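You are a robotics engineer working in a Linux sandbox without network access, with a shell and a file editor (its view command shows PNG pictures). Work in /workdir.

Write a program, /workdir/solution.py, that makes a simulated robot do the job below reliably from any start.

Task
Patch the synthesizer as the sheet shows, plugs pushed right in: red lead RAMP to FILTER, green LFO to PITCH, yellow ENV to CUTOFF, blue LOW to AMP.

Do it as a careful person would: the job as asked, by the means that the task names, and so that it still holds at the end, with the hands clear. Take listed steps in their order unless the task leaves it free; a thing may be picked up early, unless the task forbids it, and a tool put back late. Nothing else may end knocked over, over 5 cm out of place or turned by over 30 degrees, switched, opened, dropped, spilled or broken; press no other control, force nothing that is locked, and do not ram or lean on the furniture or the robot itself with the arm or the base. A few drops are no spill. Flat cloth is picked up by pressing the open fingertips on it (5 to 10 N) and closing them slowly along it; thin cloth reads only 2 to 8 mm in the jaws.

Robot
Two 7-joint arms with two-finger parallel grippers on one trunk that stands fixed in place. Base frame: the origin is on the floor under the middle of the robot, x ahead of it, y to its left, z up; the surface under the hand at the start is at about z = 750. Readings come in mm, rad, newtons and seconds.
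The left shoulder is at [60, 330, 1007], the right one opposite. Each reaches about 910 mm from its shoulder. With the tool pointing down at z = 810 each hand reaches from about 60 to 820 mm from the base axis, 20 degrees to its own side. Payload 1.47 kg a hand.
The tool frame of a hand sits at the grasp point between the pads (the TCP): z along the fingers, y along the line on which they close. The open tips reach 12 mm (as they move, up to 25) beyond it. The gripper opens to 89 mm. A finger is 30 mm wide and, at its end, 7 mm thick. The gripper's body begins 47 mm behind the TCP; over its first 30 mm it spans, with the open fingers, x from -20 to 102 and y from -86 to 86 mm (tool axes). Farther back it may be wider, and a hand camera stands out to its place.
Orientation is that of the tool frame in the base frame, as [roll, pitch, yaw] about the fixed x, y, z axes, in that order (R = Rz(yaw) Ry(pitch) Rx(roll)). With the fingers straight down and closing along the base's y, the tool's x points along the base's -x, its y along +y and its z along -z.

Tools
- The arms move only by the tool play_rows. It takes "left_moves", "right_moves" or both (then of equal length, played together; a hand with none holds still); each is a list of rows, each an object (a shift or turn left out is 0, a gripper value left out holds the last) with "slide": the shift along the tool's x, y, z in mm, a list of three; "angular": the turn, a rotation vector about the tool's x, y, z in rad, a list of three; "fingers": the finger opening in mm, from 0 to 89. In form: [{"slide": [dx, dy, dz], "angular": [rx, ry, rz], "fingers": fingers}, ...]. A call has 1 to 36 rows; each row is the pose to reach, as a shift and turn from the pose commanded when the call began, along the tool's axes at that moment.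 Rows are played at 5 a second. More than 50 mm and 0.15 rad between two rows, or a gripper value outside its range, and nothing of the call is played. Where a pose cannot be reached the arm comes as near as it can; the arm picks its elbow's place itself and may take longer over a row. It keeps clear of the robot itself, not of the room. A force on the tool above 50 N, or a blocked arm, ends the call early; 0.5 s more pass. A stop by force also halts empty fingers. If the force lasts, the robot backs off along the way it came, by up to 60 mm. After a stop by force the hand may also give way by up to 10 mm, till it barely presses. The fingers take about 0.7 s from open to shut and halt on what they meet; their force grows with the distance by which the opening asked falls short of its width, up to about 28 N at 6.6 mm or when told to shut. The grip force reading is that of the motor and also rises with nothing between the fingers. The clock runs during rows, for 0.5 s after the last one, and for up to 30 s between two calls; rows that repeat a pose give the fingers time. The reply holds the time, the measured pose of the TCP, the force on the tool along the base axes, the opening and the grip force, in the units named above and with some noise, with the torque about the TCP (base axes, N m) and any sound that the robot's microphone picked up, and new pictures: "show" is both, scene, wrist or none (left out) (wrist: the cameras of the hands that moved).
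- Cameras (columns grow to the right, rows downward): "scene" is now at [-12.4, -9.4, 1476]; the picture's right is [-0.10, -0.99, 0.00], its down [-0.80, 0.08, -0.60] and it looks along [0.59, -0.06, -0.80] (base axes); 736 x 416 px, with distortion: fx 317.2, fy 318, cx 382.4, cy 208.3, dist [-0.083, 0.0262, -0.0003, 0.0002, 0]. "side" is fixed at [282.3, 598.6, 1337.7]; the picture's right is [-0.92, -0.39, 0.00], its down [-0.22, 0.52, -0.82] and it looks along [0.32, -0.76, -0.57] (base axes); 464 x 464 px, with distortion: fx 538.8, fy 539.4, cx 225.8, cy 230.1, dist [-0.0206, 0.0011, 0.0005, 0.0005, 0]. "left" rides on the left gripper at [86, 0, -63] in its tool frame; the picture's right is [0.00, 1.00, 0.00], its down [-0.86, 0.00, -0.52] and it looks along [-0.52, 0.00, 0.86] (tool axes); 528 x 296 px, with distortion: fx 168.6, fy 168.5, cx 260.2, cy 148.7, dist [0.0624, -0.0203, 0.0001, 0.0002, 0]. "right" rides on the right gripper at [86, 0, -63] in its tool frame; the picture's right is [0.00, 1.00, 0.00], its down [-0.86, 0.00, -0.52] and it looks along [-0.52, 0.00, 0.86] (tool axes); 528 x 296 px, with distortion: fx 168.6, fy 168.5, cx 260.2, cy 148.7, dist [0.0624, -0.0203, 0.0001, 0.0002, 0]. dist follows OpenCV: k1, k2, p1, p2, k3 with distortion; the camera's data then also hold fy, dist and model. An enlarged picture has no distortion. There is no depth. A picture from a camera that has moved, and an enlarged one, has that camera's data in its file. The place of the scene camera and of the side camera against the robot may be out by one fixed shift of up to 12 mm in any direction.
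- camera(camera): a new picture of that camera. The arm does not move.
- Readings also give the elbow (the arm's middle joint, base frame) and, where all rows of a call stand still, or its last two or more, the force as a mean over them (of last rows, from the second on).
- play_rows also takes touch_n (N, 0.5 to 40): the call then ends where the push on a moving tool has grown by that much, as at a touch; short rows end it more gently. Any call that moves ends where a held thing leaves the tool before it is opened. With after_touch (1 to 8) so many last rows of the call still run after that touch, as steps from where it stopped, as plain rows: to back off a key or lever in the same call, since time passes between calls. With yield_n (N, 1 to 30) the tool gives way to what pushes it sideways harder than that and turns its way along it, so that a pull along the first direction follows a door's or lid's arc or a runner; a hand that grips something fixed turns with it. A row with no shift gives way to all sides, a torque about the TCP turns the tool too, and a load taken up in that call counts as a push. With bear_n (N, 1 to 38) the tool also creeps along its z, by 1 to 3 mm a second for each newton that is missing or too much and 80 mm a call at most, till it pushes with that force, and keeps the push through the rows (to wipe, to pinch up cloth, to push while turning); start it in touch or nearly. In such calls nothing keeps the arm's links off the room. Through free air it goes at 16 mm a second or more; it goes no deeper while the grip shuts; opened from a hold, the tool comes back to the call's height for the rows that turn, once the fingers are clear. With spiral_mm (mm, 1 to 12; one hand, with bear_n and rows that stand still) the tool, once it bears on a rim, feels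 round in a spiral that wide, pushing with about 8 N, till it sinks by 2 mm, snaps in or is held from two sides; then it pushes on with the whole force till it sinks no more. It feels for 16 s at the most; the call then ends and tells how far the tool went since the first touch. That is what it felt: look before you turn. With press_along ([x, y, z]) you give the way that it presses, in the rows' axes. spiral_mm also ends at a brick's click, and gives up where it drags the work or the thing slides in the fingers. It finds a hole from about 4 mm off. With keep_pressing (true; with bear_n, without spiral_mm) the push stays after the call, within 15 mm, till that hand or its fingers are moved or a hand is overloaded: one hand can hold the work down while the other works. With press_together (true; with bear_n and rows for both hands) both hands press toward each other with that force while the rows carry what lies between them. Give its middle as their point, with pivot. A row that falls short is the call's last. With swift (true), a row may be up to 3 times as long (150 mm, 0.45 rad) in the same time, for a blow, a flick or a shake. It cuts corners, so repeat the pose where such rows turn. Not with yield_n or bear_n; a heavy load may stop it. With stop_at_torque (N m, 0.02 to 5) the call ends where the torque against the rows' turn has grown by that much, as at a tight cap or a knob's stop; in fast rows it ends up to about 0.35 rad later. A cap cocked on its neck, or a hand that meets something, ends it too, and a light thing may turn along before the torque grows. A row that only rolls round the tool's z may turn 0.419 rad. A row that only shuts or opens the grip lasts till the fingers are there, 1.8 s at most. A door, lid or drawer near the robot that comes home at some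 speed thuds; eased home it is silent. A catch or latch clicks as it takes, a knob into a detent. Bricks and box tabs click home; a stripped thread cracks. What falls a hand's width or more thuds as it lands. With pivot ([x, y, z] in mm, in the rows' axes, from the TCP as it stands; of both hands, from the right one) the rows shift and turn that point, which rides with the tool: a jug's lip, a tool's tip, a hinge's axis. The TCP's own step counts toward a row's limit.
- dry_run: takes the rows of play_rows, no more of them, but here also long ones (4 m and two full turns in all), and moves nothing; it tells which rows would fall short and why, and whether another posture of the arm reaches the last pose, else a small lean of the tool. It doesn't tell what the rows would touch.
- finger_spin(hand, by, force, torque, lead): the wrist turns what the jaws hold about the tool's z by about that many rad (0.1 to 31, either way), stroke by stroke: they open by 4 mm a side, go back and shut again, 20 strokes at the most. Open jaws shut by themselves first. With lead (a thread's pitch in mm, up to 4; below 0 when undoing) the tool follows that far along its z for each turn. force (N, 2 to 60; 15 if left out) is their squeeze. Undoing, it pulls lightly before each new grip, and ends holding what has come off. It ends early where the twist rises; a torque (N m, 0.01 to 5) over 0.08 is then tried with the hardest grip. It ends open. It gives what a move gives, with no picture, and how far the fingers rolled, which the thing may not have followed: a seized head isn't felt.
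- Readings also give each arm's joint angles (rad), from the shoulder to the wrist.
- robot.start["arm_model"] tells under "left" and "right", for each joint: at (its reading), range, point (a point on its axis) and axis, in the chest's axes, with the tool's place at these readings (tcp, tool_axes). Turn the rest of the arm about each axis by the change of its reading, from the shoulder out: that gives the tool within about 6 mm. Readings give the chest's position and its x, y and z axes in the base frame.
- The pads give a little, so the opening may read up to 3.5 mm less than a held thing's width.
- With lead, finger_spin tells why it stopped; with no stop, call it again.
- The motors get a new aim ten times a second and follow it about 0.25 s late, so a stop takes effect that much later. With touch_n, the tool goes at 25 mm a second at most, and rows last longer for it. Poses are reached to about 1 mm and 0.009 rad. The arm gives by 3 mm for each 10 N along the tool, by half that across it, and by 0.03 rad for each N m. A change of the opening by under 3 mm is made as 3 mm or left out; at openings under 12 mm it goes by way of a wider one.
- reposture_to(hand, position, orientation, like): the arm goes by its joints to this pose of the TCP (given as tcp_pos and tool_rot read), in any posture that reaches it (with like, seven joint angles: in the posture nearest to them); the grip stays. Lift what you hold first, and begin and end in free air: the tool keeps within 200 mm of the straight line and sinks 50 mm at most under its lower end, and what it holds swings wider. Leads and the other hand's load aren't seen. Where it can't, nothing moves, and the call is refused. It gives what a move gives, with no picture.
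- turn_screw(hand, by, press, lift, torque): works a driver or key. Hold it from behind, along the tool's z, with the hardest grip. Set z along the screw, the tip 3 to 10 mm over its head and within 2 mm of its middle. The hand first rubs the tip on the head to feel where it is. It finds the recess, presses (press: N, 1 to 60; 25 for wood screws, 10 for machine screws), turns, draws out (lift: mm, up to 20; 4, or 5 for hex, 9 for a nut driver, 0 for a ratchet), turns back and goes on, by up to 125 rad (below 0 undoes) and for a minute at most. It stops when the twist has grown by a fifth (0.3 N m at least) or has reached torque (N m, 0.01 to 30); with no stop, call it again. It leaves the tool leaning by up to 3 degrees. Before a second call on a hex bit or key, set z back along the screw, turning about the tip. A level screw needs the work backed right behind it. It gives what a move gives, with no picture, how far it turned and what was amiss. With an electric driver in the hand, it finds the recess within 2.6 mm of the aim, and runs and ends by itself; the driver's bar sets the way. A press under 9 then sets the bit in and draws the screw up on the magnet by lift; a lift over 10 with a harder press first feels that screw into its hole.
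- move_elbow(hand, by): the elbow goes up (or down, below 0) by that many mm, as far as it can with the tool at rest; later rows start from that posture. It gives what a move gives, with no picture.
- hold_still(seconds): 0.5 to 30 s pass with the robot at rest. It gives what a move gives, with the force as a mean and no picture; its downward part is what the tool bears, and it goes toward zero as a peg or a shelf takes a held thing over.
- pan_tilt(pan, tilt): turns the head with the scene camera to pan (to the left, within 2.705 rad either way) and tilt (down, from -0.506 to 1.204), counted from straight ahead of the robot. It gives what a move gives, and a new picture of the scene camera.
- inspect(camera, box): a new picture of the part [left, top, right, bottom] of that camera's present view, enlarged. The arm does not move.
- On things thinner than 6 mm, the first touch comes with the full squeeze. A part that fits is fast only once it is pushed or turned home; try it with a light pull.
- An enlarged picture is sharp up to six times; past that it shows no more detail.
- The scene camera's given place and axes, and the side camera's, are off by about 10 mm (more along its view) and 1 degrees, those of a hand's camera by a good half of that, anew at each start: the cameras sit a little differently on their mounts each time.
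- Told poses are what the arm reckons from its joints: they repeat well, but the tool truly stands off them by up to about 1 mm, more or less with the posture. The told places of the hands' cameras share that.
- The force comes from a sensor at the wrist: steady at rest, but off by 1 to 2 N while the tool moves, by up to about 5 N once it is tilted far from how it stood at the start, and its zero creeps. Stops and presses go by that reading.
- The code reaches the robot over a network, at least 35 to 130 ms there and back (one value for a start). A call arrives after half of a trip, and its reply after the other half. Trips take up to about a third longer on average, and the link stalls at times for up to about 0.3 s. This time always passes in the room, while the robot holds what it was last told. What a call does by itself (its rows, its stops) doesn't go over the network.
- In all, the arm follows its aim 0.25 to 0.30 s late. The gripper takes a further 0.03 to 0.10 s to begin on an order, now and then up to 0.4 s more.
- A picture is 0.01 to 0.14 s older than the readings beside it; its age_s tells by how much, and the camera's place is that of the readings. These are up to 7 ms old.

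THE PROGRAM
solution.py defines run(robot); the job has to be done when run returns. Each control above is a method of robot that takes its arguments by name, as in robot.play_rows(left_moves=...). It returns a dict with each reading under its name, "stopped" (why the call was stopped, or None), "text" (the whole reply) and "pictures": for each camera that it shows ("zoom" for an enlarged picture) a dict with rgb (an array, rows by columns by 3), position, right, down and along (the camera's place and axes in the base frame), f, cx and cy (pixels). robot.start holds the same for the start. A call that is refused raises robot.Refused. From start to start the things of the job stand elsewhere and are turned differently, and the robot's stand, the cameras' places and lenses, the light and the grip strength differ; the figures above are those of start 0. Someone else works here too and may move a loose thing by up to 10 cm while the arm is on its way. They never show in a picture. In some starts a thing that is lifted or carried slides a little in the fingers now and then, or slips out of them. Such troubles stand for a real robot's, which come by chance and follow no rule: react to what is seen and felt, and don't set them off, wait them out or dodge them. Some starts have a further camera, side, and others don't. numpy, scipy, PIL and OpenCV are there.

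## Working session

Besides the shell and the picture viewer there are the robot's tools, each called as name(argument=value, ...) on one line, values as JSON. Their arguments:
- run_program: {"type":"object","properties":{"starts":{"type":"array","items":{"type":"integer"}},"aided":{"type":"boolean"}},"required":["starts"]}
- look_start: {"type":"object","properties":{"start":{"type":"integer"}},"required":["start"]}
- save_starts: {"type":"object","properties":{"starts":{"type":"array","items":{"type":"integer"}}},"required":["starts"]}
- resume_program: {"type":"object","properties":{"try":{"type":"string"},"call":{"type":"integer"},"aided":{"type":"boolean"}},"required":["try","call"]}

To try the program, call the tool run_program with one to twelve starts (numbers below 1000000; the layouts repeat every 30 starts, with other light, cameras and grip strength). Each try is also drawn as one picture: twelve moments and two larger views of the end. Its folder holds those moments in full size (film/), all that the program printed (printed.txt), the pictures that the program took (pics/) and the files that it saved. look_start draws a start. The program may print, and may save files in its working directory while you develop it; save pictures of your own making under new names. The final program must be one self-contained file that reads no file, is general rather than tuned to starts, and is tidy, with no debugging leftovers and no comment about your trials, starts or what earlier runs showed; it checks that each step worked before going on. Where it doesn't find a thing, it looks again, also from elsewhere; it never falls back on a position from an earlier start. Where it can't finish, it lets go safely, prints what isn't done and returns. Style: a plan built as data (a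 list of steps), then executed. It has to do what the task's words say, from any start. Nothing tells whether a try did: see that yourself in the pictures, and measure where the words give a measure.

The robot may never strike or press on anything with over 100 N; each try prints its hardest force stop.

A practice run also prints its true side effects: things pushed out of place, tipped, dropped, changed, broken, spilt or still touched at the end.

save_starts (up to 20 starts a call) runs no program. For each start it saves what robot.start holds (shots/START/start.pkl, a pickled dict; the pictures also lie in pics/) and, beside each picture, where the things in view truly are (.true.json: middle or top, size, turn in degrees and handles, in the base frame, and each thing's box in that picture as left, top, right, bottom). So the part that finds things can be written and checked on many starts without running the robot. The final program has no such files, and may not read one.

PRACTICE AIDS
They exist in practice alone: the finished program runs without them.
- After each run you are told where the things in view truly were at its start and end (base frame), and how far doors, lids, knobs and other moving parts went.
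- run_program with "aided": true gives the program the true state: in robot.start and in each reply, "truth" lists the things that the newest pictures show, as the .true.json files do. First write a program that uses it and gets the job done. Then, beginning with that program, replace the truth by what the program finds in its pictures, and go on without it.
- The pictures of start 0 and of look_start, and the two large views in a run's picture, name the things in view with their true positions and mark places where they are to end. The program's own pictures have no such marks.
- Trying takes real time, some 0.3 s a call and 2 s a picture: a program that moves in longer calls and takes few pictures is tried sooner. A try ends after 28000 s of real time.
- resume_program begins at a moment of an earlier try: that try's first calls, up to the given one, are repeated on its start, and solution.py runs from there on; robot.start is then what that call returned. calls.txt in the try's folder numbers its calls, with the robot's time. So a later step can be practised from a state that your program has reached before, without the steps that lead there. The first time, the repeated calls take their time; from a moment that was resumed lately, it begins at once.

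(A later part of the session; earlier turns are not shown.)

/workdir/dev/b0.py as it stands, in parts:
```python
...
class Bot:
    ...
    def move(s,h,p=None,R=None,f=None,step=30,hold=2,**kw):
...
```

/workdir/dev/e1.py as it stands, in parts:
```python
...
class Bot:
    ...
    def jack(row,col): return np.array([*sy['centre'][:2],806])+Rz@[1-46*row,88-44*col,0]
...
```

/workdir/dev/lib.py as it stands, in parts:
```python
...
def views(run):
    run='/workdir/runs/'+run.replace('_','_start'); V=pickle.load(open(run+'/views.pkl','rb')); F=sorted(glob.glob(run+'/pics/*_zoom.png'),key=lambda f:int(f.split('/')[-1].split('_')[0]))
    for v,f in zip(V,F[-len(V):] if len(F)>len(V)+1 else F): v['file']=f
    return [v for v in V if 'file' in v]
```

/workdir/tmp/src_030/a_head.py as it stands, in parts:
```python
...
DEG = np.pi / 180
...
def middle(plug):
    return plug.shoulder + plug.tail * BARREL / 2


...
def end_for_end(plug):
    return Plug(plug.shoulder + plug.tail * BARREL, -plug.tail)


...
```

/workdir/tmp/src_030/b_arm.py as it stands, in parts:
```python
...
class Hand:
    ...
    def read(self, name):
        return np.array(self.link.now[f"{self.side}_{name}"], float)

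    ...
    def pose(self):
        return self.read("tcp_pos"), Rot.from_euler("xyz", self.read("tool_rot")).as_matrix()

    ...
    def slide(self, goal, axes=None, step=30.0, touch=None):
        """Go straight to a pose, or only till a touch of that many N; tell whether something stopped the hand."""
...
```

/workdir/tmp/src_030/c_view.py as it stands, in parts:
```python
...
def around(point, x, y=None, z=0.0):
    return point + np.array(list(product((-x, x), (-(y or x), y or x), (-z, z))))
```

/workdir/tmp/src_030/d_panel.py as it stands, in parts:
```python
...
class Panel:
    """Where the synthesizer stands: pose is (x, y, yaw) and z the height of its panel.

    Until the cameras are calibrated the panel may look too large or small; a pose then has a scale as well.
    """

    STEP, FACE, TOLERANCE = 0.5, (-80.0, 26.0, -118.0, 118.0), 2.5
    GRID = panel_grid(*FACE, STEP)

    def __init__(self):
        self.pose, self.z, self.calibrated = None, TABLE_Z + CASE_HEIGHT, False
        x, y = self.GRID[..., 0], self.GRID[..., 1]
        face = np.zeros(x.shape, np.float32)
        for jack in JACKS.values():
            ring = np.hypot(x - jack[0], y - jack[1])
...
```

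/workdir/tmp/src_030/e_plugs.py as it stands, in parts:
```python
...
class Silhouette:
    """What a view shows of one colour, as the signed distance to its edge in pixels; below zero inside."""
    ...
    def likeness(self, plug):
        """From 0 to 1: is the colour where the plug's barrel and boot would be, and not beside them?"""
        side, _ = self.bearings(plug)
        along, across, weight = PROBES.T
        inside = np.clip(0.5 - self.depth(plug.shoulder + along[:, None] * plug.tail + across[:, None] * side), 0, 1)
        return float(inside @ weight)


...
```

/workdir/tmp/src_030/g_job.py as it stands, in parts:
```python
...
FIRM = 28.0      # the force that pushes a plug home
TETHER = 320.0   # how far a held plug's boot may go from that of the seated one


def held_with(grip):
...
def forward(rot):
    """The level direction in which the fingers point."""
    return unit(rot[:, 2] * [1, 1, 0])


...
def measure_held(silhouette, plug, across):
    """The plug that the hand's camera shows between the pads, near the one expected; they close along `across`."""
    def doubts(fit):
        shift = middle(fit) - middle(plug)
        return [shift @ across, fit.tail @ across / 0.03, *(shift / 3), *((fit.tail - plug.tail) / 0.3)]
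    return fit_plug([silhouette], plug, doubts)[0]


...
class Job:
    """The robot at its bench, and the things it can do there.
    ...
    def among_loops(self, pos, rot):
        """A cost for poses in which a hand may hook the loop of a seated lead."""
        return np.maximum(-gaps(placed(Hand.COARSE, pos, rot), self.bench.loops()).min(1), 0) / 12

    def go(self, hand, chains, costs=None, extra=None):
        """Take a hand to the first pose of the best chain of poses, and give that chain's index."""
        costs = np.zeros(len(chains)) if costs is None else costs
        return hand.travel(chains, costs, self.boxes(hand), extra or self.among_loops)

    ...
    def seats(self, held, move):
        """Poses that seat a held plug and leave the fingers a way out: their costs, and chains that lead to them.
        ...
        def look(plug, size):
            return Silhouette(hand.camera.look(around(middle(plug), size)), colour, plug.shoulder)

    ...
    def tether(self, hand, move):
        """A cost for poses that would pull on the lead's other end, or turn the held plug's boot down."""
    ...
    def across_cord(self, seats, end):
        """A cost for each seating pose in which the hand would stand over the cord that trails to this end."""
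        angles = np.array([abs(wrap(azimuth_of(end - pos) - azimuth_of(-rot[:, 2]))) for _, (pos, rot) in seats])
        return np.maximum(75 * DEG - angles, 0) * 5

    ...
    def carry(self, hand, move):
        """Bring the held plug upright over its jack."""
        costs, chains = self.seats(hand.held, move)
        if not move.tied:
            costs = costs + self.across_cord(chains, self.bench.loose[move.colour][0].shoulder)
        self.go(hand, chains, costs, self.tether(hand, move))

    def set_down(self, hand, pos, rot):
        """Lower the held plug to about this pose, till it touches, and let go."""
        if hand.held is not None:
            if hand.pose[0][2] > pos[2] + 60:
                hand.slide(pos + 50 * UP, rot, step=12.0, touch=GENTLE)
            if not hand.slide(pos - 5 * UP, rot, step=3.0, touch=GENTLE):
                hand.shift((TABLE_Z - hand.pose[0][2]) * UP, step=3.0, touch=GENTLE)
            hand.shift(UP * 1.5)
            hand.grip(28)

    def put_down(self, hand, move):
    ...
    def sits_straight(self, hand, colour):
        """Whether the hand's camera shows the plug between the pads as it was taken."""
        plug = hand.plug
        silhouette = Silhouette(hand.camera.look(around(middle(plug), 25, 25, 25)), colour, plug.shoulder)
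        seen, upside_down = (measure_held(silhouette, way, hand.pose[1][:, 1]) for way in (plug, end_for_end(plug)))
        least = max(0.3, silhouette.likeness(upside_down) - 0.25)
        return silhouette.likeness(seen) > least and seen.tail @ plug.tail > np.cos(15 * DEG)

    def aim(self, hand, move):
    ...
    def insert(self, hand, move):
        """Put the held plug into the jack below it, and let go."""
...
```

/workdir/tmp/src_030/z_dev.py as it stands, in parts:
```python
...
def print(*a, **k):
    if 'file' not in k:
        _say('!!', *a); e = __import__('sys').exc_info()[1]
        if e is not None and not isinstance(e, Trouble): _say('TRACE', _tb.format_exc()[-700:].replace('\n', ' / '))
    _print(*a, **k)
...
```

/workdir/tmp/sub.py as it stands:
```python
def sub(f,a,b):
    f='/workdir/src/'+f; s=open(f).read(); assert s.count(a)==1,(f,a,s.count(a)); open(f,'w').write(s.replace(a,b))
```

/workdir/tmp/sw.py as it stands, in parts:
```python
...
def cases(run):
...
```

```bash
cd /workdir; cat src/f_bench.py; cat tmp/sw.py; cat dev/mock.py
```

```text
# ---------------------------------------------------------------- the table as a whole

SHEET_HALF, SHEET_LENGTH, SHEET_LEAN = 212.0, 300.0, 27 * DEG
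# The squares of the sheet's legend: how far left of its middle and how far up its face they are.
LEGEND = {"red": (177.0, 60.0), "green": (-21.0, 60.0), "yellow": (177.0, 27.0), "blue": (-21.0, 27.0)}
LOOP = 230.0  # how high above the panel a lead's loop may stand
WALL_AWAY, EDGE_AWAY = 540.0, 335.0  # the table reaches at least so far right of the synthesizer and before it


def find_sheet(silhouettes, table):
    """The middle of the sheet's foot and its axes (into it, left, up its face); None if its legend is not seen."""
    view, squares = silhouettes["red"].view, {colour: np.array([0.0, *at]) for colour, at in LEGEND.items()}
    height = table + squares["red"][2] * np.cos(SHEET_LEAN)
    reds, greens = (view.on_level(silhouettes[colour].cores()[0][:25], height) for colour in ("red", "green"))
    best, sheet = 8.0, None
    for red, green in product(reds, greens):
        yaw = azimuth_of(red - green) - np.pi / 2
        if abs(dist(red, green) - dist(squares["red"], squares["green"])) < 18 and abs(yaw) < 45 * DEG:
            axes = turn(UP * yaw) @ turn([0.0, SHEET_LEAN, 0.0])
            foot = (red + green - axes @ (squares["red"] + squares["green"])) / 2
            score = sum(min(-silhouettes[c].depth((foot + axes @ at)[None])[0], 8.0) for c, at in squares.items())
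            if score > best:
                best, sheet = score, (foot, axes)
    return sheet


def covers(view, corners):
    """A test of whether a pixel shows the solid with these corners."""
    outline = cv2.convexHull(view.project(corners).astype(np.float32))
    return lambda pixel: cv2.pointPolygonTest(outline, (float(pixel[0]), float(pixel[1])), False) >= 0


def plug_boxes(plug):
    return [rod(*spine(plug, (0, BARREL)), RADIUS), rod(*spine(plug, (-PIN, BARREL + BOOT)), 4.0)]


class Bench:
    """What stands and lies on the table.

    entered maps the jacks that a plug was brought to, and seated those that it still stands in, to its colour;
    home holds those that it is right in. Loose plugs and cords are kept by colour.
    wall is the least y, and edge the least x, that the table is known to reach.
    """

    def __init__(self, wall):
        self.panel, self.sheet, self.wall, self.edge = Panel(), None, wall, 0.0
        self.entered, self.seated, self.home, self.loose, self.cords = {}, {}, set(), {}, {}

    def vacate(self, jack):
        self.entered.pop(jack, None)
        self.seated.pop(jack, None)
        self.home.discard(jack)

    def socket(self, jack):
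        """A plug as it stands when it is right in."""
        return Plug(self.panel.to_base(JACKS[jack]), UP)

    def boot(self, jack):
        """Where the cord leaves a plug in this jack."""
        return self.socket(jack).shoulder + (BARREL + BOOT) * UP

    def furniture(self):
        """The table, the wall and the robot's mast."""
        return [box_between((-400, -2000, 0), (2000, 2000, self.panel.table)),
                box_between((-2000, -2000, 0), (2000, self.wall, 2500)), box_between((-150, -70, 0), (40, 70, 1600))]

    def case(self):
        cheeks = [self.panel.box((CASE_FRONT, y - 5, -CASE_HEIGHT), (CASE_BACK, y + 5, 2)) for y in (-CHEEK_Y, CHEEK_Y)]
        return cheeks + [self.panel.box((CASE_FRONT, -CASE_SIDE, -CASE_HEIGHT), (CASE_BACK, CASE_SIDE, 0))]

    def things(self, without=None):
        """The knobs, the sheet and the plugs, but for one."""
        boxes = [self.panel.box((45, -96, 0), (69, 96, 19))]
        if self.sheet is not None:
            boxes.append(box_between((0, -SHEET_HALF, 0), (200, SHEET_HALF, SHEET_LENGTH), *self.sheet))
        for plug in [self.socket(jack) for jack in self.seated] + sum(self.loose.values(), []):
            if without is None or dist(middle(plug), middle(without)) > 5:
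                boxes += plug_boxes(plug)
        return boxes

    def obstacles(self):
        if self.panel.pose is None:
            return self.furniture() + [box_between((300, -2000, 0), (2000, 2000, TABLE_Z + 120))]
        return self.furniture() + self.case() + self.things()

    def loops(self):
        """The room in which the cords of the seated plugs may stand up."""
        jacks = np.array([JACKS[jack] for jack in self.seated])
        return [self.panel.box(jacks.min(0) - (60, 60, 0), jacks.max(0) + (60, 60, LOOP))] if self.seated else []

    def floor(self, point):
        """The height of the panel or the table below a point."""
        on_case = (np.abs(self.panel.to_panel(point)[:2]) < (CASE_BACK, CASE_SIDE)).all()
        return self.panel.z if on_case else self.panel.table

    def crowding(self, points, colour, room):
        """From 0 to 1: how near the other leads come to these points, seen from above."""
        others = [cord for other, cord in self.cords.items() if other != colour]
        return max(1 - min(cord.query(points[:, :2])[0].min() for cord in others) / room, 0.0)

    def spot(self, silhouette):
        """What may be loose plugs in a silhouette, as (likeness, plug) with the likeliest first."""
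        panel, view = self.panel, silhouette.view
        taken = [covers(view, around(middle(self.socket(jack)) + 6 * UP, 9, 9, 22)) for jack in self.seated]
        if self.sheet is not None:
            face = np.array([(0, y, z) for y in (-SHEET_HALF, SHEET_HALF) for z in (12, SHEET_LENGTH)])
            taken.append(covers(view, placed(face, *self.sheet)))
        on_panel = covers(view, panel.to_base(around(UP * RADIUS, CASE_BACK, CASE_SIDE)))

        def level(pixel):
            return None if any(test(pixel) for test in taken) else panel.z if on_panel(pixel) else panel.table

        return [(likeness, plug) for likeness, plug in spot_plugs(silhouette, level) if abs(plug.shoulder[1]) < 720]

    def propped(self, silhouette, plug):
        """A plug on the table that has no room to lie flat stands on its pin, held up by its cord."""
        if underside(plug) > self.panel.table + 20 or gaps(spine(plug, [BARREL + BOOT]), self.case())[0] > 5:
            return plug
        return max(plug, fit_plug([silhouette], plug, lying_on(self.panel.table, 2.0, 0.3))[0], key=silhouette.likeness)

    def find_leads(self, view):
        """Note the sheet, the loose plugs and the cords that a view of the whole table shows."""
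        table = self.panel.table
        silhouettes = {colour: Silhouette(view, colour, self.panel.to_base(np.zeros(3))) for colour in COLOURS}
        self.sheet = find_sheet(silhouettes, table) or self.sheet
        for colour, silhouette in silhouettes.items():
            ends = 2 - list(self.seated.values()).count(colour)
            spotted = self.spot(silhouette)[:ends] if ends else []
            self.loose[colour] = [self.propped(silhouette, plug) if ends == 1 else plug
                                  for likeness, plug in spotted if likeness > LIKE_A_PLUG]
            heights = (3,) if ends == 2 else (3, 30, 60)
            self.cords[colour] = cKDTree(np.vstack([silhouette.spread(table + z)[:, :2] for z in heights]))

    def check_seated(self, view):
        """See in a view of the panel which plugs stand in their jacks, and which of them have come up."""
        silhouettes = {colour: Silhouette(view, colour, self.panel.to_base(np.zeros(3))) for colour in COLOURS}

        def stands(jack, lift):
            plug, colour = self.socket(jack), self.entered[jack]
            side, _ = silhouettes[colour].bearings(plug)
            points = spine(plug, lift + np.linspace(1, BARREL - 2, 10))[:, None] + np.outer((-4, -2, 0, 2, 4), side)
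            shown = silhouettes[colour].depth(points) < 0
            hidden = np.any([silhouettes[other].depth(points) < 1 for other in COLOURS if other != colour], 0)
            return (~shown & ~hidden).sum() <= 0.45 * shown.sum() + 2

        self.seated = {jack: colour for jack, colour in self.entered.items()
                       if any(stands(jack, lift) for lift in (0, 10, 20))}
        self.home = {jack for jack in self.home if stands(jack, 0)}
import os; os.environ['OMP_NUM_THREADS']='1'; os.environ['OPENBLAS_NUM_THREADS']='1'
import sys; sys.path.insert(0,'/workdir/dev')
from lib import *
from multiprocessing import Pool
G=build(['a_head.py','b_arm.py','c_view.py','d_panel.py','e_plugs.py','f_bench.py','g_job.py']); globals().update({k:v for k,v in G.items() if k!='run'})
def cases(run):
    V=views(run)
    for i,v in enumerate(V):
        if v['tag'] not in('aim','push_home') or not v['held'] or not v['truth']: continue
        if v['tag']=='aim' and V[i-1]['tag']=='aim': continue
        pos,rot=v['pose']; plug=Plug(pos+rot@v['held'][0],rot@v['held'][1])
        T=[t for t in v['truth'] if t['name'].endswith(' plug')]
        if not T: continue
        t=min(T,key=lambda t:dist(t['centre'],plug.shoulder+6.5*plug.tail))
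        if dist(t['centre'],plug.shoulder+6.5*plug.tail)>45: continue
        c=Cam(v['cam']); c.fix=v['fix']
        yield v,View(c,load(v['file'])),plug,rot,t
def job(run):
    out=[]
    for v,view,plug,rot,t in cases(run):
        s=Silhouette(view,t['name'].split()[0],plug.shoulder)
        seen,up=(measure_held(s,w,rot[:,1]) for w in (plug,end_for_end(plug)))
        d=(np.array(t['centre'])-plug.shoulder-6.5*plug.tail)
        out.append((run,v['n'],v['tag'],t['tilt'],np.arccos(min(plug.tail[2],1))/DEG,np.arctan2(np.cross(plug.tail,seen.tail)@rot[:,1],seen.tail@plug.tail)/DEG,s.likeness(seen),s.likeness(up),s.likeness(plug),d@forward(rot),d[2]))
    return out
if __name__=='__main__':
    runs=[os.path.basename(d).replace('_start','_') for p in sys.argv[1:] for d in sorted(glob.glob('/workdir/runs/'+p+'_start*')) if os.path.exists(d+'/views.pkl')]
    with Pool(2) as P: R=sum(P.map(job,runs),[])
    pickle.dump(R,open('/workdir/tmp/sw.pkl','wb')); print(len(R))
    for r in R:
        if r[3]>7 or abs(r[5])>11 or r[6]<max(.45,r[7]-.15): print(*[f'{x:.2f}' if isinstance(x,float) and abs(x)<1 else f'{x:.0f}' if isinstance(x,float) else x for x in r])
import os; os.environ['OMP_NUM_THREADS']='1'; os.environ['OPENBLAS_NUM_THREADS']='1'
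import sys; sys.path.insert(0,'/workdir/dev')
from lib import *
PARTS=['a_head.py','b_arm.py','c_view.py','d_panel.py','e_plugs.py','f_bench.py','g_job.py']+os.environ.get('X','').split()
def trial(n):
    G=build(PARTS); globals().update({k:v for k,v in G.items() if k!='run'})
    S=pickle.load(open(f'/workdir/shots/{n}/start.pkl','rb'))
    T=[t for f in glob.glob(f'/workdir/shots/{n}/pics/*.true.json') for t in json.load(open(f))['things']]
    sy=[t for t in T if t['name']=='patch synthesizer']
    if not sy: return f'{n} no synth'
    pose=np.array([*sy[0]['centre'][:2],(sy[0]['yaw']+90)*DEG]); loose={}
    for c in COLOURS:
        ts={tuple(t['centre']):t for t in T if t['name']==c+' plug'}.values()
        loose[c]=[Plug(np.array([*t['centre'][:2],757.])-6.5*heading((t['yaw']-90)*DEG),heading((t['yaw']-90)*DEG)) for t in ts]
        if not loose[c]: loose[c]=[Plug(np.array([pose[0]-60,pose[1]+(230 if c in('red','green') else -230)+k,757.]),heading(0)) for k in (0,42)]
    out=[f'== {n} {pose*[1,1,57]}']
    class Robot:
        class Refused(Exception): pass
        def __init__(s):
            s.start=S; s.arm={h:Arm(S,h) for h in SIDES}; s.q={h:np.array(S[h+'_joint angles']) for h in SIDES}; s.op={h:89 for h in SIDES}
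        def reply(s,**k):
            r=dict(stopped=None,**k)
            for h in SIDES:
                p,R,_,_=s.arm[h].forward(s.q[h]); r.update({h+'_tcp_pos':p[0],h+'_tool_rot':Rot.from_matrix(R[0]).as_euler('xyz'),h+'_joint angles':s.q[h],h+'_opening':s.op[h]})
            return r
        def reposture_to(s,hand,position,orientation,like):
            s.n=getattr(s,'n',0)+1
            d=np.abs(np.array(like)-s.q[hand]).max()
            s.q[hand]=np.array(like); out[-1]+=f' ~{d:.1f}'; return s.reply()
        def play_rows(s,left_moves=None,right_moves=None,**k):
            h='left' if left_moves else 'right'; p,R,_,_=s.arm[h].forward(s.q[h]); rows=left_moves or right_moves; assert len(rows)<=36
            for r in rows:
                if 'fingers' in r: s.op[h]=r['fingers'] or 14
            for r in rows[::-4][::-1]:
                if 'slide' in r:
                    q,ok=s.arm[h].solve(p+R[0]@r['slide'],R@turn(r.get('angular',[0,0,0])),s.q[h][None],8)
                    if ok[0]: s.q[h]=q[0]
                    else: out[-1]+=' SHORT'; break
            r=s.reply(**({'heard':'snap pop'} if k.get('touch_n',0)>20 else {}))
            if k.get('touch_n') and len(rows)>1 and r[h+'_tcp_pos'][2]<p[0][2] and s.op[h]==14 and r[h+'_tcp_pos'][2]<790: r['stopped']='touch'
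            return r
    def calibrate(j):
        j.bench.panel.pose=pose; j.bench.edge,j.bench.wall=pose[:2]-(335,540); j.ready=True; j.bench.sheet=(np.array([max(pose[0]+185,max(p.shoulder[0] for ps in loose.values() for p in ps)+60),pose[1]-150,750]),turn([0,27*DEG,0])); j.bench.loose=loose
    def survey(j):
        for h in j.hands: j.park(h)
        j.bench.cords={c:cKDTree(np.vstack([np.empty((0,2))]+[spine(p,np.arange(-30,200,8))[:,:2] for p in ps])) for c,ps in loose.items()}
    Job.calibrate,Job.survey=calibrate,survey; Job.find_hole=lambda j,h,p,r:(h.slide(p,r),1); Job.aim=lambda j,h,m:j.refusals.append((m.jack,UP)) or pose_for(h.held,j.bench.socket(m.jack),h.pose[1][:,1]); Camera.look=lambda *a:None
    G['Silhouette']=lambda *a:None; G['spot_plugs']=lambda *a:[]; G['measure_plug']=lambda s,g,b:g[0]
    def hook(name,after):
        f=getattr(Job,name)
        def g(j,*a): r=f(j,*a); after(j,r,*a); return r
        setattr(Job,name,g)
    def grasped(j,g,*a): j.g=g
    def picked(j,r,_,m): g=j.g; out.append(f'  {m.jack:6} {g.hand.side[0]} {g.plug.shoulder[:2].round()} {azimuth_of(g.plug.tail)/DEG:.0f} lean {g.grip.lean/DEG:.0f} {g.grip[3:] if g.grip[3:]!=(28,6) else ""}{"" if g.grip.start==5 else g.grip.start} c{g.cost:.1f}{"" if g.direct else " RELOC"}')
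    def laid(j,tip,h,m):
        e=loose[m.colour][0]; loose[m.colour]=[Plug(e.shoulder+25*e.tail,e.tail)]; out[-1]+=f' lay {(azimuth_of(e.tail)-pose[2])/DEG:.0f}'
    def carried(j,r,h,*a): out[-1]+=f' az {(azimuth_of(h.pose[1][:,2])-pose[2])/DEG:.0f}'
    pd=Job.put_down
    def put(j,h,m):
        c=m.colour; held=h.held; pd(j,h,m); h.held=held; p=h.plug; h.held=None; loose[c]=[Plug(np.array([*p.shoulder[:2],757]),p.tail)]+loose[c]
    Job.put_down=put
    done=set()
    def inserted(j,r,h,m):
        if os.environ.get('U') and not m.tied and m.colour not in done: done.add(m.colour); loose[m.colour]=[]
    hook('insert',inserted); hook('unplug',lambda j,h,m:out.append(f'  UNPLUG {m.jack} {h.side[0]} {h.pose[0].round()}'))
    hook('best_grasp',grasped); hook('pick_up',picked); hook('lay_out',laid); hook('carry',carried)
    G['print']=lambda s:out.append('  !! '+s)
    t=time.time(); G['run'](Robot()); out[-1]+=f' {time.time()-t:.0f}s'
    return '\n'.join(out)
if __name__=='__main__':
    from multiprocessing import Pool
    with Pool(2) as p:
        for r in p.imap(trial,[int(a) for a in sys.argv[1:]]): print(r,flush=True)
```

```bash
cd /workdir; tmp/o.sh 031_189 031_150; cat tmp/path.py; cat tmp/sub.py; cat tmp/v.py
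```

```text
#### 031_189
35 FILTER l L9 (467,387) lay(346,130) az-90 t1 h(2,2,19) ok
74 RAMP l L9 (367,139) az-82 t2 h(1,2,18) ok
107 PITCH l L9 (473,280) lay(348,175) az-90 t3 h(2,1,19) ok
146 LFO l L21 (368,180) | 163 !! way 0 0 /workdir/runs/031_start189 az38 sw16 0.69 put(368,61,781) | 174 the green plug has turned between the pads
179 LFO r L21 (347,48) | 195 !! way 0 0 /workdir/runs/031_start189 az67 t1 h(0,0,19) ok | 213 !! The synthesizer is patched.
#### 031_150
36 FILTER l L9 (493,169) lay(273,-48) az-98 sw21 0.71 R put(373,122,780) | 68 the red plug has turned between the pads
73 FILTER l L15 (352,110) lay(296,-141) az-68 t1 h(-1,0,17) ok
111 RAMP l L9 (242,-184) R az-90 sw19 0.7 R put(414,162,780) | 139 the red plug has turned between the pads
144 RAMP r L9 (404,129) az-52 t4 h(3,0,19) ok
177 PITCH l L21 0.0, 20, 6.0 (370,50) lay(272,-4) az-98 sw15 0.7 t2 h(-3,0,9) ok
216 LFO l L9 (326,-1) R R | 236 !! way 2 0 /workdir/runs/031_start150 az15 J? J? J? t0 CORD h(-1,-2,18) [255: 832.0 NO] [261: 838.5 NO] put(301,-72,780) | 270 the green plug did not snap into LFO
275 LFO | 285 pinch [524.9 -91.1 805.2] 0 ('right', array([ 533.1, -101.6,  831.9]), array(3.6))
294 LFO l L21 (304,-59) | 311 !! way 2 0 /workdir/runs/031_start150 az23 sw19 0.7 put(300,-157,782) | 326 the green plug has turned between the pads
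331 LFO l L21 (281,-151) | 347 !! way 2 0 /workdir/runs/031_start150 az23 sw21 0.7 put(299,-157,782) | 362 the green plug has turned between the pads
367 LFO r L21 (283,-151) | 382 !! way 2 0 /workdir/runs/031_start150 az67 sw11 0.71 J? J? J? t1 CORD h(0,0,20) ok | 407 !! The synthesizer is patched.
import sys,re,glob,pickle; sys.path.insert(0,'/workdir/dev')
from lib import *
G=build(['a_head.py','b_arm.py'])
st=pickle.load(open('/workdir/shots/0/start.pkl','rb'))
arms={'l':G['Arm'](st,'left'),'r':G['Arm'](st,'right')}
np.set_printoptions(precision=0,suppress=True,linewidth=220)
def ref(arm,q,p):
    for _ in range(6):
        P,R,pts,ax=arm.forward(q); J=np.cross(ax[0],P[0]-pts[0]).T
        q=q+np.linalg.pinv(J)@(p-P[0])
    return q
for d in sorted(glob.glob('/workdir/runs/02[789]_start*')):
    out=open(d+'/out.txt').read().split('\n')
    i=[k for k,l in enumerate(out) if '==  green '+sys.argv[1] in l or '==  yellow '+sys.argv[1] in l or '==  blue '+sys.argv[1] in l]
    if not i: continue
    n0=int(out[i[0]][1:].split()[0])
    pan=[l for l in out[:i[0]] if 'survey' in l][-1]; pose=np.array(re.findall(r'-?\d+\.?\d*',pan.split('survey')[1])[:3],float)
    cord='CORD' in ' '.join(l for l in out[i[0]:i[0]+22] if 'hold' in l)[:90]
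    L=[l for l in open(d+'/calls.log') if int(l.split()[0])>n0]
    k=[j for j,l in enumerate(L) if ' carry reposture' in l]
    if not k or k[0]>25: continue
    j=k[0]; seq=[L[j-1]]
    while ' carry reposture' in L[j]: seq.append(L[j]); j+=1
    Q=[]
    for l in seq:
        s=l.split()[4]; p=np.array(re.findall(r'-?\d+\.?\d*',l.split('[')[1].split(']')[0]),float); q=np.array(re.findall(r'-?\d+\.?\d*',l.split('q[')[1].split(']')[0]),float)
        Q.append(ref(arms[s],q,p))
    qs=np.vstack([np.linspace(a,b,20) for a,b in zip(Q,Q[1:])])
    P=arms[s].forward(qs)[0]; Rz=G['turn'](np.array([0,0,pose[2]/57.3]))
    P=(P-[pose[0],pose[1],806])@Rz
    dd=np.linalg.norm(P-P[-1],axis=1)
    pts=[P[np.argmin(abs(dd-r))] for r in (200,120,70,30,0)]
    print(d[-11:].replace('_start',' ').replace('s/','').rjust(7),'CORD' if cord else '    ',s,len(Q)-1,'zmax',int(P[:,2].max()),*[str(p).replace('.','') for p in [P[0]]+pts])
def sub(f,a,b):
    f='/workdir/src/'+f; s=open(f).read(); assert s.count(a)==1,(f,a,s.count(a)); open(f,'w').write(s.replace(a,b))
import sys; sys.path.insert(0,'/workdir/dev')
from lib import *
# usage: v.py cols scale run:n,n,tag ...
cols,sc=int(sys.argv[1]),float(sys.argv[2]); ims=[]
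for a in sys.argv[3:]:
    run,sel=a.split(':'); V=views(run)
    for v in V:
        ok=False
        for s in sel.split(','):
            if s==str(v['n']) or s==v['tag'] or s==v['tag']+'.'+v['cam']: ok=True
            if '-' in s and int(s.split('-')[0])<=v['n']<=int(s.split('-')[1]): ok=True
        if ok:
            im=cv2.imread(v['file']); k=sc*528/im.shape[1]; im=cv2.resize(im,(int(528*sc),int(296*sc)),interpolation=cv2.INTER_AREA if k<1 else cv2.INTER_CUBIC)
            cv2.putText(im,f"{a.split(':')[0][4:]}:{v['n']} {v['tag']}",(3,13),0,.45,(0,255,255)); ims.append(im)
tile(ims,cols)
```

```bash
cd /workdir; python3 tmp/sw.py '02*' 031
```

```text
545
022_23 217 aim 107 0.19 6 0.65 0.56 0.71 0.56 -0.69
022_4 278 aim 180 0.07 -0.64 0.50 0.90 0.50 0.35 16
022_4 320 aim 24 0.21 -30 1 0.45 0.70 -8 3
022_7 141 aim 8 0.14 -8 0.89 0.68 0.77 -0.34 -0.44
025_10 61 aim 1 0.21 16 0.67 0.62 0.92 -0.36 2
025_10 214 aim 1 0.24 16 0.60 0.59 0.94 1 0.69
025_13 138 push_home 5 3 18 0.67 0.60 0.85 -3 9
025_13 326 push_home 2 1 26 0.70 0.56 0.67 2 15
025_21 235 aim 1 0.13 -11 0.93 0.51 0.64 0.92 -4
025_24 674 push_home 1 1 -22 0.97 0.64 0.45 -0.86 2
025_5 316 aim 24 0.11 -21 1 0.62 0.70 -2 -0.40
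027_35 145 aim 10 0.30 -5 0.80 0.59 0.69 -1 0.16
027_51 359 aim 179 0.20 3 0.48 0.96 0.48 2 17
027_51 367 push_home 175 4 2 0.47 0.86 0.48 0.79 18
029_88 61 aim 13 0.07 -11 0.93 0.61 0.78 -2 -1
029_88 172 aim 10 0.17 -8 0.82 0.60 0.69 -3 -0.21
029_88 311 aim 4 0.13 -11 0.90 0.62 0.70 0.66 -2
031_125 191 push_home 1 2 -15 0.92 0.65 0.70 -0.78 0.83
031_150 61 aim 1 0.24 21 0.71 0.46 0.85 0.36 2
031_150 132 aim 3 0.17 19 0.70 0.58 0.92 0.22 2
031_150 202 aim 2 0.14 14 0.70 0.61 0.78 0.12 2
031_150 319 aim 2 0.22 19 0.70 0.42 0.79 0.32 2
031_150 355 aim 2 0.14 21 0.70 0.68 0.84 0.12 1
031_150 390 aim 1 0.15 11 0.71 0.35 0.71 -0.47 1
031_151 61 aim 2 0.16 15 0.70 0.66 1 -0.53 1
031_151 133 aim 1 0.09 14 0.72 0.62 0.96 0.08 1
031_189 167 aim 1 0.16 16 0.69 0.84 0.13 0.89 -1
```

```bash
cd /workdir; python3 - <<'E'
import sys; sys.path.insert(0,'tmp')
from sub import sub
sub('d_panel.py','118.0), 2.5','118.0), 5.0')
sub('g_job.py','''        """Whether the hand's camera shows the plug between the pads as it was taken."""
        plug = hand.plug
        silhouette = Silhouette(hand.camera.look(around(middle(plug), 25, 25, 25)), colour, plug.shoulder)
        seen, upside_down = (measure_held(silhouette, way, hand.pose[1][:, 1]) for way in (plug, end_for_end(plug)))
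        least = max(0.3, silhouette.likeness(upside_down) - 0.25)
        return silhouette.likeness(seen) > least and seen.tail @ plug.tail > np.cos(15 * DEG)
''','''        """Whether the hand's camera shows a plug between the pads, and not clearly turned from how it was taken."""
        plug = hand.plug
        silhouette = Silhouette(hand.camera.look(around(middle(plug), 25, 25, 25)), colour, plug.shoulder)
        fits = [plug] + [measure_held(silhouette, way, hand.pose[1][:, 1]) for way in (plug, end_for_end(plug))]
        straight = max(silhouette.likeness(fit) for fit in fits if fit.tail @ plug.tail > np.cos(18 * DEG))
        return 0.3 < max(map(silhouette.likeness, fits)) < max(straight + 0.22, 0.8)
''')
E
cat > tmp/sw2.py <<'E'
exec(open('/workdir/tmp/sw.py').read().split("def job")[0])
def job(run):
    out=[]
    for v,view,plug,rot,t in cases(run):
        class H: pass
        h=H(); h.plug=plug; h.pose=(None,rot); h.camera=H(); h.camera.look=lambda p:view
        out.append((run,v['n'],v['tag'],t['tilt'],Job.sits_straight(None,h,t['name'].split()[0])))
    return out
if __name__=='__main__':
    runs=[os.path.basename(d).replace('_start','_') for p in sys.argv[1:] for d in sorted(glob.glob('/workdir/runs/'+p+'_start*')) if os.path.exists(d+'/views.pkl')]
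    with Pool(2) as P: R=sum(P.map(job,runs),[])
    print(len(R))
    for r in R:
        if not r[4] or r[3]>12: print(r)
E
python3 tmp/sw2.py '02*' '03*'; python3 tmp/v.py 3 1 031_189:167 031_150:61,132,319 031_151:61 025_24:674
```

```text
545
('022_23', 217, 'aim', 107, True)
('022_4', 278, 'aim', 180, False)
('022_4', 320, 'aim', 24, False)
('025_24', 674, 'push_home', 1, False)
('025_5', 316, 'aim', 24, False)
('027_51', 359, 'aim', 179, False)
('027_51', 367, 'push_home', 175, False)
('029_88', 61, 'aim', 13, True)
```

View /workdir/tmp/m.png

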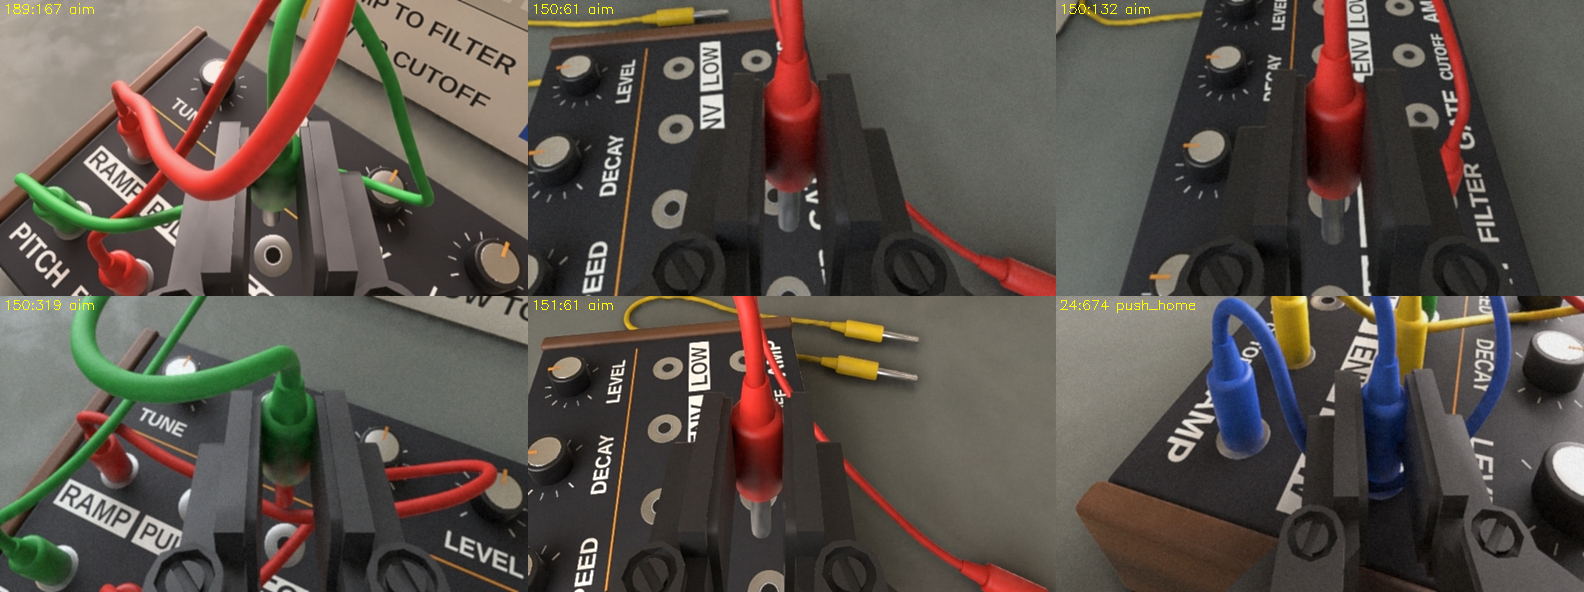

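```bash
cd /workdir; python3 - <<'E'
import sys; sys.path.insert(0,'tmp')
from sub import sub
sub('g_job.py','''        """Bring the held plug upright over its jack."""
        costs, chains = self.seats(hand.held, move)
        if not move.tied:
            costs = costs + self.across_cord(chains, self.bench.loose[move.colour][0].shoulder)
        self.go(hand, chains, costs, self.tether(hand, move))
''','''        """Bring the held plug upright over its jack.

        A lead's second plug comes in level, so that the hand does not press down the loops of the other leads.
        """
        (costs, seats), tether = self.seats(hand.held, move), self.tether(hand, move)
        if not move.tied:
            costs = costs + self.across_cord(seats, self.bench.loose[move.colour][0].shoulder)
        if not move.tied or len(self.bench.seated) < 2:
            self.go(hand, seats, costs, tether)
            return
        chains = [[(pos - length * forward(rot), rot), (pos, rot), seat] for (pos, rot), seat in seats
                  for length in RUN_IN]
        best = self.go(hand, chains, np.add.outer(costs, list(RUN_IN.values())).ravel(),
                       lambda *pose: tether(*pose) + self.among_loops(*pose))
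        hand.slide(*chains[best][1], step=12.0)
''')
sub('g_job.py','''TETHER = 320.0   # how far a held plug's boot may go from that of the seated one
''','''TETHER = 320.0   # how far a held plug's boot may go from that of the seated one
RUN_IN = {110.0: 0.0, 65.0: 2.0, 0.0: 6.0}  # lengths of the level way to the place over a jack, with their costs
''')
E
sed -i 's/def carried(j,r,h,\*a): out\[-1\]+=f. az/&/' dev/mock.py; ls shots | tr '\n' ' '; time python3 dev/mock.py 0 1 5 9 12 17
```

```text
0 1 10 11 12 13 14 15 16 17 18 19 2 20 21 22 23 24 25 26 27 28 29 3 4 5 6 7 8 9 == 0 [525. -92.   0.] ~2.4 ~1.1 ~1.7 ~0.9
  FILTER l [494. 211.] 4 lean 9  c4.3 ~1.2 lay 0 ~1.1 az -97 ~2.1 ~0.6
  RAMP   r [298. -47.] 0 lean 9  c4.1 ~1.2 ~0.5 az -45 ~2.5 ~0.8
  PITCH  l [373.  50.] -1 lean 15  c4.7 ~1.7 lay 0 ~0.8 az -97 ~1.9 ~0.5 ~0.7
  LFO    l [298.  -2.] 0 lean 9  c4.3 ~1.5 ~0.8 az 22 ~2.0 ~1.0
  CUTOFF r [ 524. -291.] 0 lean 9  c4.1 ~1.8 lay 0 ~0.9 az 97 ~1.9 ~0.7
  ENV    r [ 298. -137.] 0 lean 15  c5.5 ~2.2 ~0.8 az 75 ~2.1 ~1.1
  AMP    r [ 565. -354.] -12 lean 9  c4.1 ~2.0 lay -18 ~1.0 az 105 ~2.2 ~0.6
  LOW    r [ 307. -126.] -18 lean 15  c4.8 ~1.2 ~1.9 az 90 ~2.0
  !! The synthesizer is patched. 14s
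== 1 [ 539.   -139.      1.99] ~2.4 ~1.0 ~1.4 ~1.2
  FILTER l [407.  90.] 37 lean 9  c4.1 ~1.5 lay 9 ~1.2 az -98 ~2.1 ~0.9 ~0.8
  RAMP   l [ 314. -130.] 11 lean 15  c4.2 ~2.2 ~1.2 az -82 ~2.0 ~1.4
  PITCH  l [631.  87.] -3 lean 3  c4.9 ~1.6 lay -9 ~1.0 az -98 ~2.1 ~0.7 ~0.6
  LFO    l [310. -29.] -7 lean 9  c4.3 ~2.0 az 15 ~2.0 ~0.6
  CUTOFF r [ 378. -294.] -21 lean 15  c4.5 ~1.8 lay -9 ~0.7 az 98 ~1.9 ~0.6
  ENV    r [ 315. -164.] -7 lean 15  c5.2 ~0.9 ~2.3 az 75 ~2.0 ~1.0
  AMP    r [ 521. -414.] -16 lean 9  c4.0 ~0.6 ~1.3 lay -27 ~0.7 az 105 ~2.1 ~0.7
  LOW    r [ 332. -155.] -25 lean 15  c4.8 ~0.7 ~2.7 az 82 ~1.9
  !! The synthesizer is patched. 13s
== 5 [672.    19.    -6.96] ~2.6 ~0.9 ~1.5 ~0.8
  FILTER l [488. 317.] -3 lean 9  c4.0 ~1.2 lay 27 ~0.9 az -82 ~1.9 ~0.9 ~0.5
  RAMP   l [462.   8.] 20 lean 9  c4.0 ~1.6 ~1.6 az -75 ~1.9 ~1.0
  PITCH  l [475. 115.] 20 lean 9  c4.4 ~1.7 lay 9 ~1.1 az -67 ~2.0 ~1.0
  LFO    l [456. 108.] 2 lean 9  c4.3 ~2.0 az 22 ~2.1 ~1.0
  CUTOFF r [496. -97.] 4 lean 9  c4.0 ~1.1 lay 0 ~1.0 az 98 ~1.9 ~1.0
  ENV    r [441.   2.] -7 lean 9  c4.6 ~3.2 az 75 ~2.0 ~1.2
  AMP    r [ 604. -302.] -24 lean 9  c4.0 ~1.7 lay 0 ~0.9 az 97 ~2.4 ~0.9
  LOW    r [436. -43.] -7 lean 9  c4.0 ~2.5 ~0.7 az 83 ~1.8
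  !! The synthesizer is patched. 13s
== 9 [597.    75.    -2.98] ~2.3 ~1.0 ~1.4 ~0.8
  FILTER l [465. 388.] 24 lean 9  c4.0 ~1.8 lay 0 ~0.9 az -90 ~2.0 ~0.7
  RAMP   l [373. 132.] -3 lean 9  c4.0 ~2.4 ~0.5 az -75 ~2.0 ~0.9
  PITCH  l [471. 281.] 36 lean 9  c4.7 ~2.0 lay 0 ~0.8 az -90 ~1.9 ~0.8
  LFO    l [375. 177.] -3 lean 9  c4.6 ~2.2 az 22 ~2.3 ~0.8
  CUTOFF r [414. -48.] 0 lean 9  c4.0 ~1.5 lay 0 ~0.9 az 98 ~2.0 ~1.0
  ENV    r [368.  42.] -3 lean 15  c4.6 ~1.7 ~1.5 az 75 ~2.0 ~0.9
  AMP    r [ 487. -137.] 8 lean 9  c4.0 ~1.6 lay 9 ~0.9 az 98 ~1.1 ~1.0 ~0.8
  LOW    r [366. -31.] 6 lean 9  c4.0 ~1.7 ~1.4 az 82 ~2.3
  !! The synthesizer is patched. 14s
== 12 [554.   -72.    -2.98] ~2.5 ~1.6 ~0.9 ~0.7
  FILTER l [451. 231.] -28 lean 9  c4.1 ~0.9 lay 0 ~0.9 az -97 ~2.0 ~0.6
  RAMP   r [330. -15.] -3 lean 9  c4.0 ~0.6 ~1.1 az -45 ~2.4 ~0.9
  PITCH  l [454. 139.] -10 lean 9  c4.5 ~1.6 lay 0 ~0.8 az -98 ~1.9 ~1.1
  LFO    l [332.  30.] -3 lean 9  c4.3 ~1.9 az 23 ~2.0 ~0.9
  CUTOFF r [ 439. -260.] -31 lean 9  c4.1 ~2.1 lay 0 ~0.7 az 98 ~1.9 ~0.8
  ENV    r [ 325. -105.] -3 lean 15  c4.7 ~1.1 ~2.5 az 75 ~2.0 ~1.1
  AMP    r [ 566. -380.] 37 lean 9  c4.0 ~1.1 lay 0 ~0.7 az 105 ~2.4 ~0.5
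  LOW    r [ 323. -150.] -3 lean 15  c4.6 ~1.6 ~1.3 az 82 ~1.9
  !! The synthesizer is patched. 14s
== 17 [684.   -76.     0.99] ~2.6 ~1.0 ~1.4 ~1.0
  FILTER l [491. 136.] 10 lean 9  c4.0 ~1.3 lay 9 ~1.2 az -82 ~2.0 ~0.8 ~0.8
  RAMP   l [459. -63.] 10 lean 9  c4.0 ~2.2 ~0.9 az -83 ~1.8 ~1.4
  PITCH  l [516.  -4.] 5 lean 9  c4.2 ~1.2 lay 9 ~1.4 az -75 ~2.0 ~1.2
  LFO    l [458. -18.] 10 lean 9  c4.3 ~0.8 ~1.2 az 22 ~1.8 ~0.9
  CUTOFF r [ 486. -166.] 16 lean 9  c4.0 ~1.6 lay 0 ~0.9 az 83 ~1.9 ~0.9
  ENV    r [ 458. -125.] 1 lean 9  c4.2 ~2.0 ~0.8 az 75 ~2.0 ~1.3
  AMP    r [ 609. -368.] 35 lean 9  c4.0 ~1.0 lay 0 ~0.9 az 82 ~2.1 ~0.8
  LOW    r [ 459. -170.] 1 lean 9  c4.0 ~0.9 ~1.6 az 83 ~1.9
  !! The synthesizer is patched. 14s
real	0m41.483s
user	1m20.835s
sys	0m0.579s
```

```bash
cd /workdir; dev/mk.sh src/z_dev.py
```

```text
1869 solution.py
```

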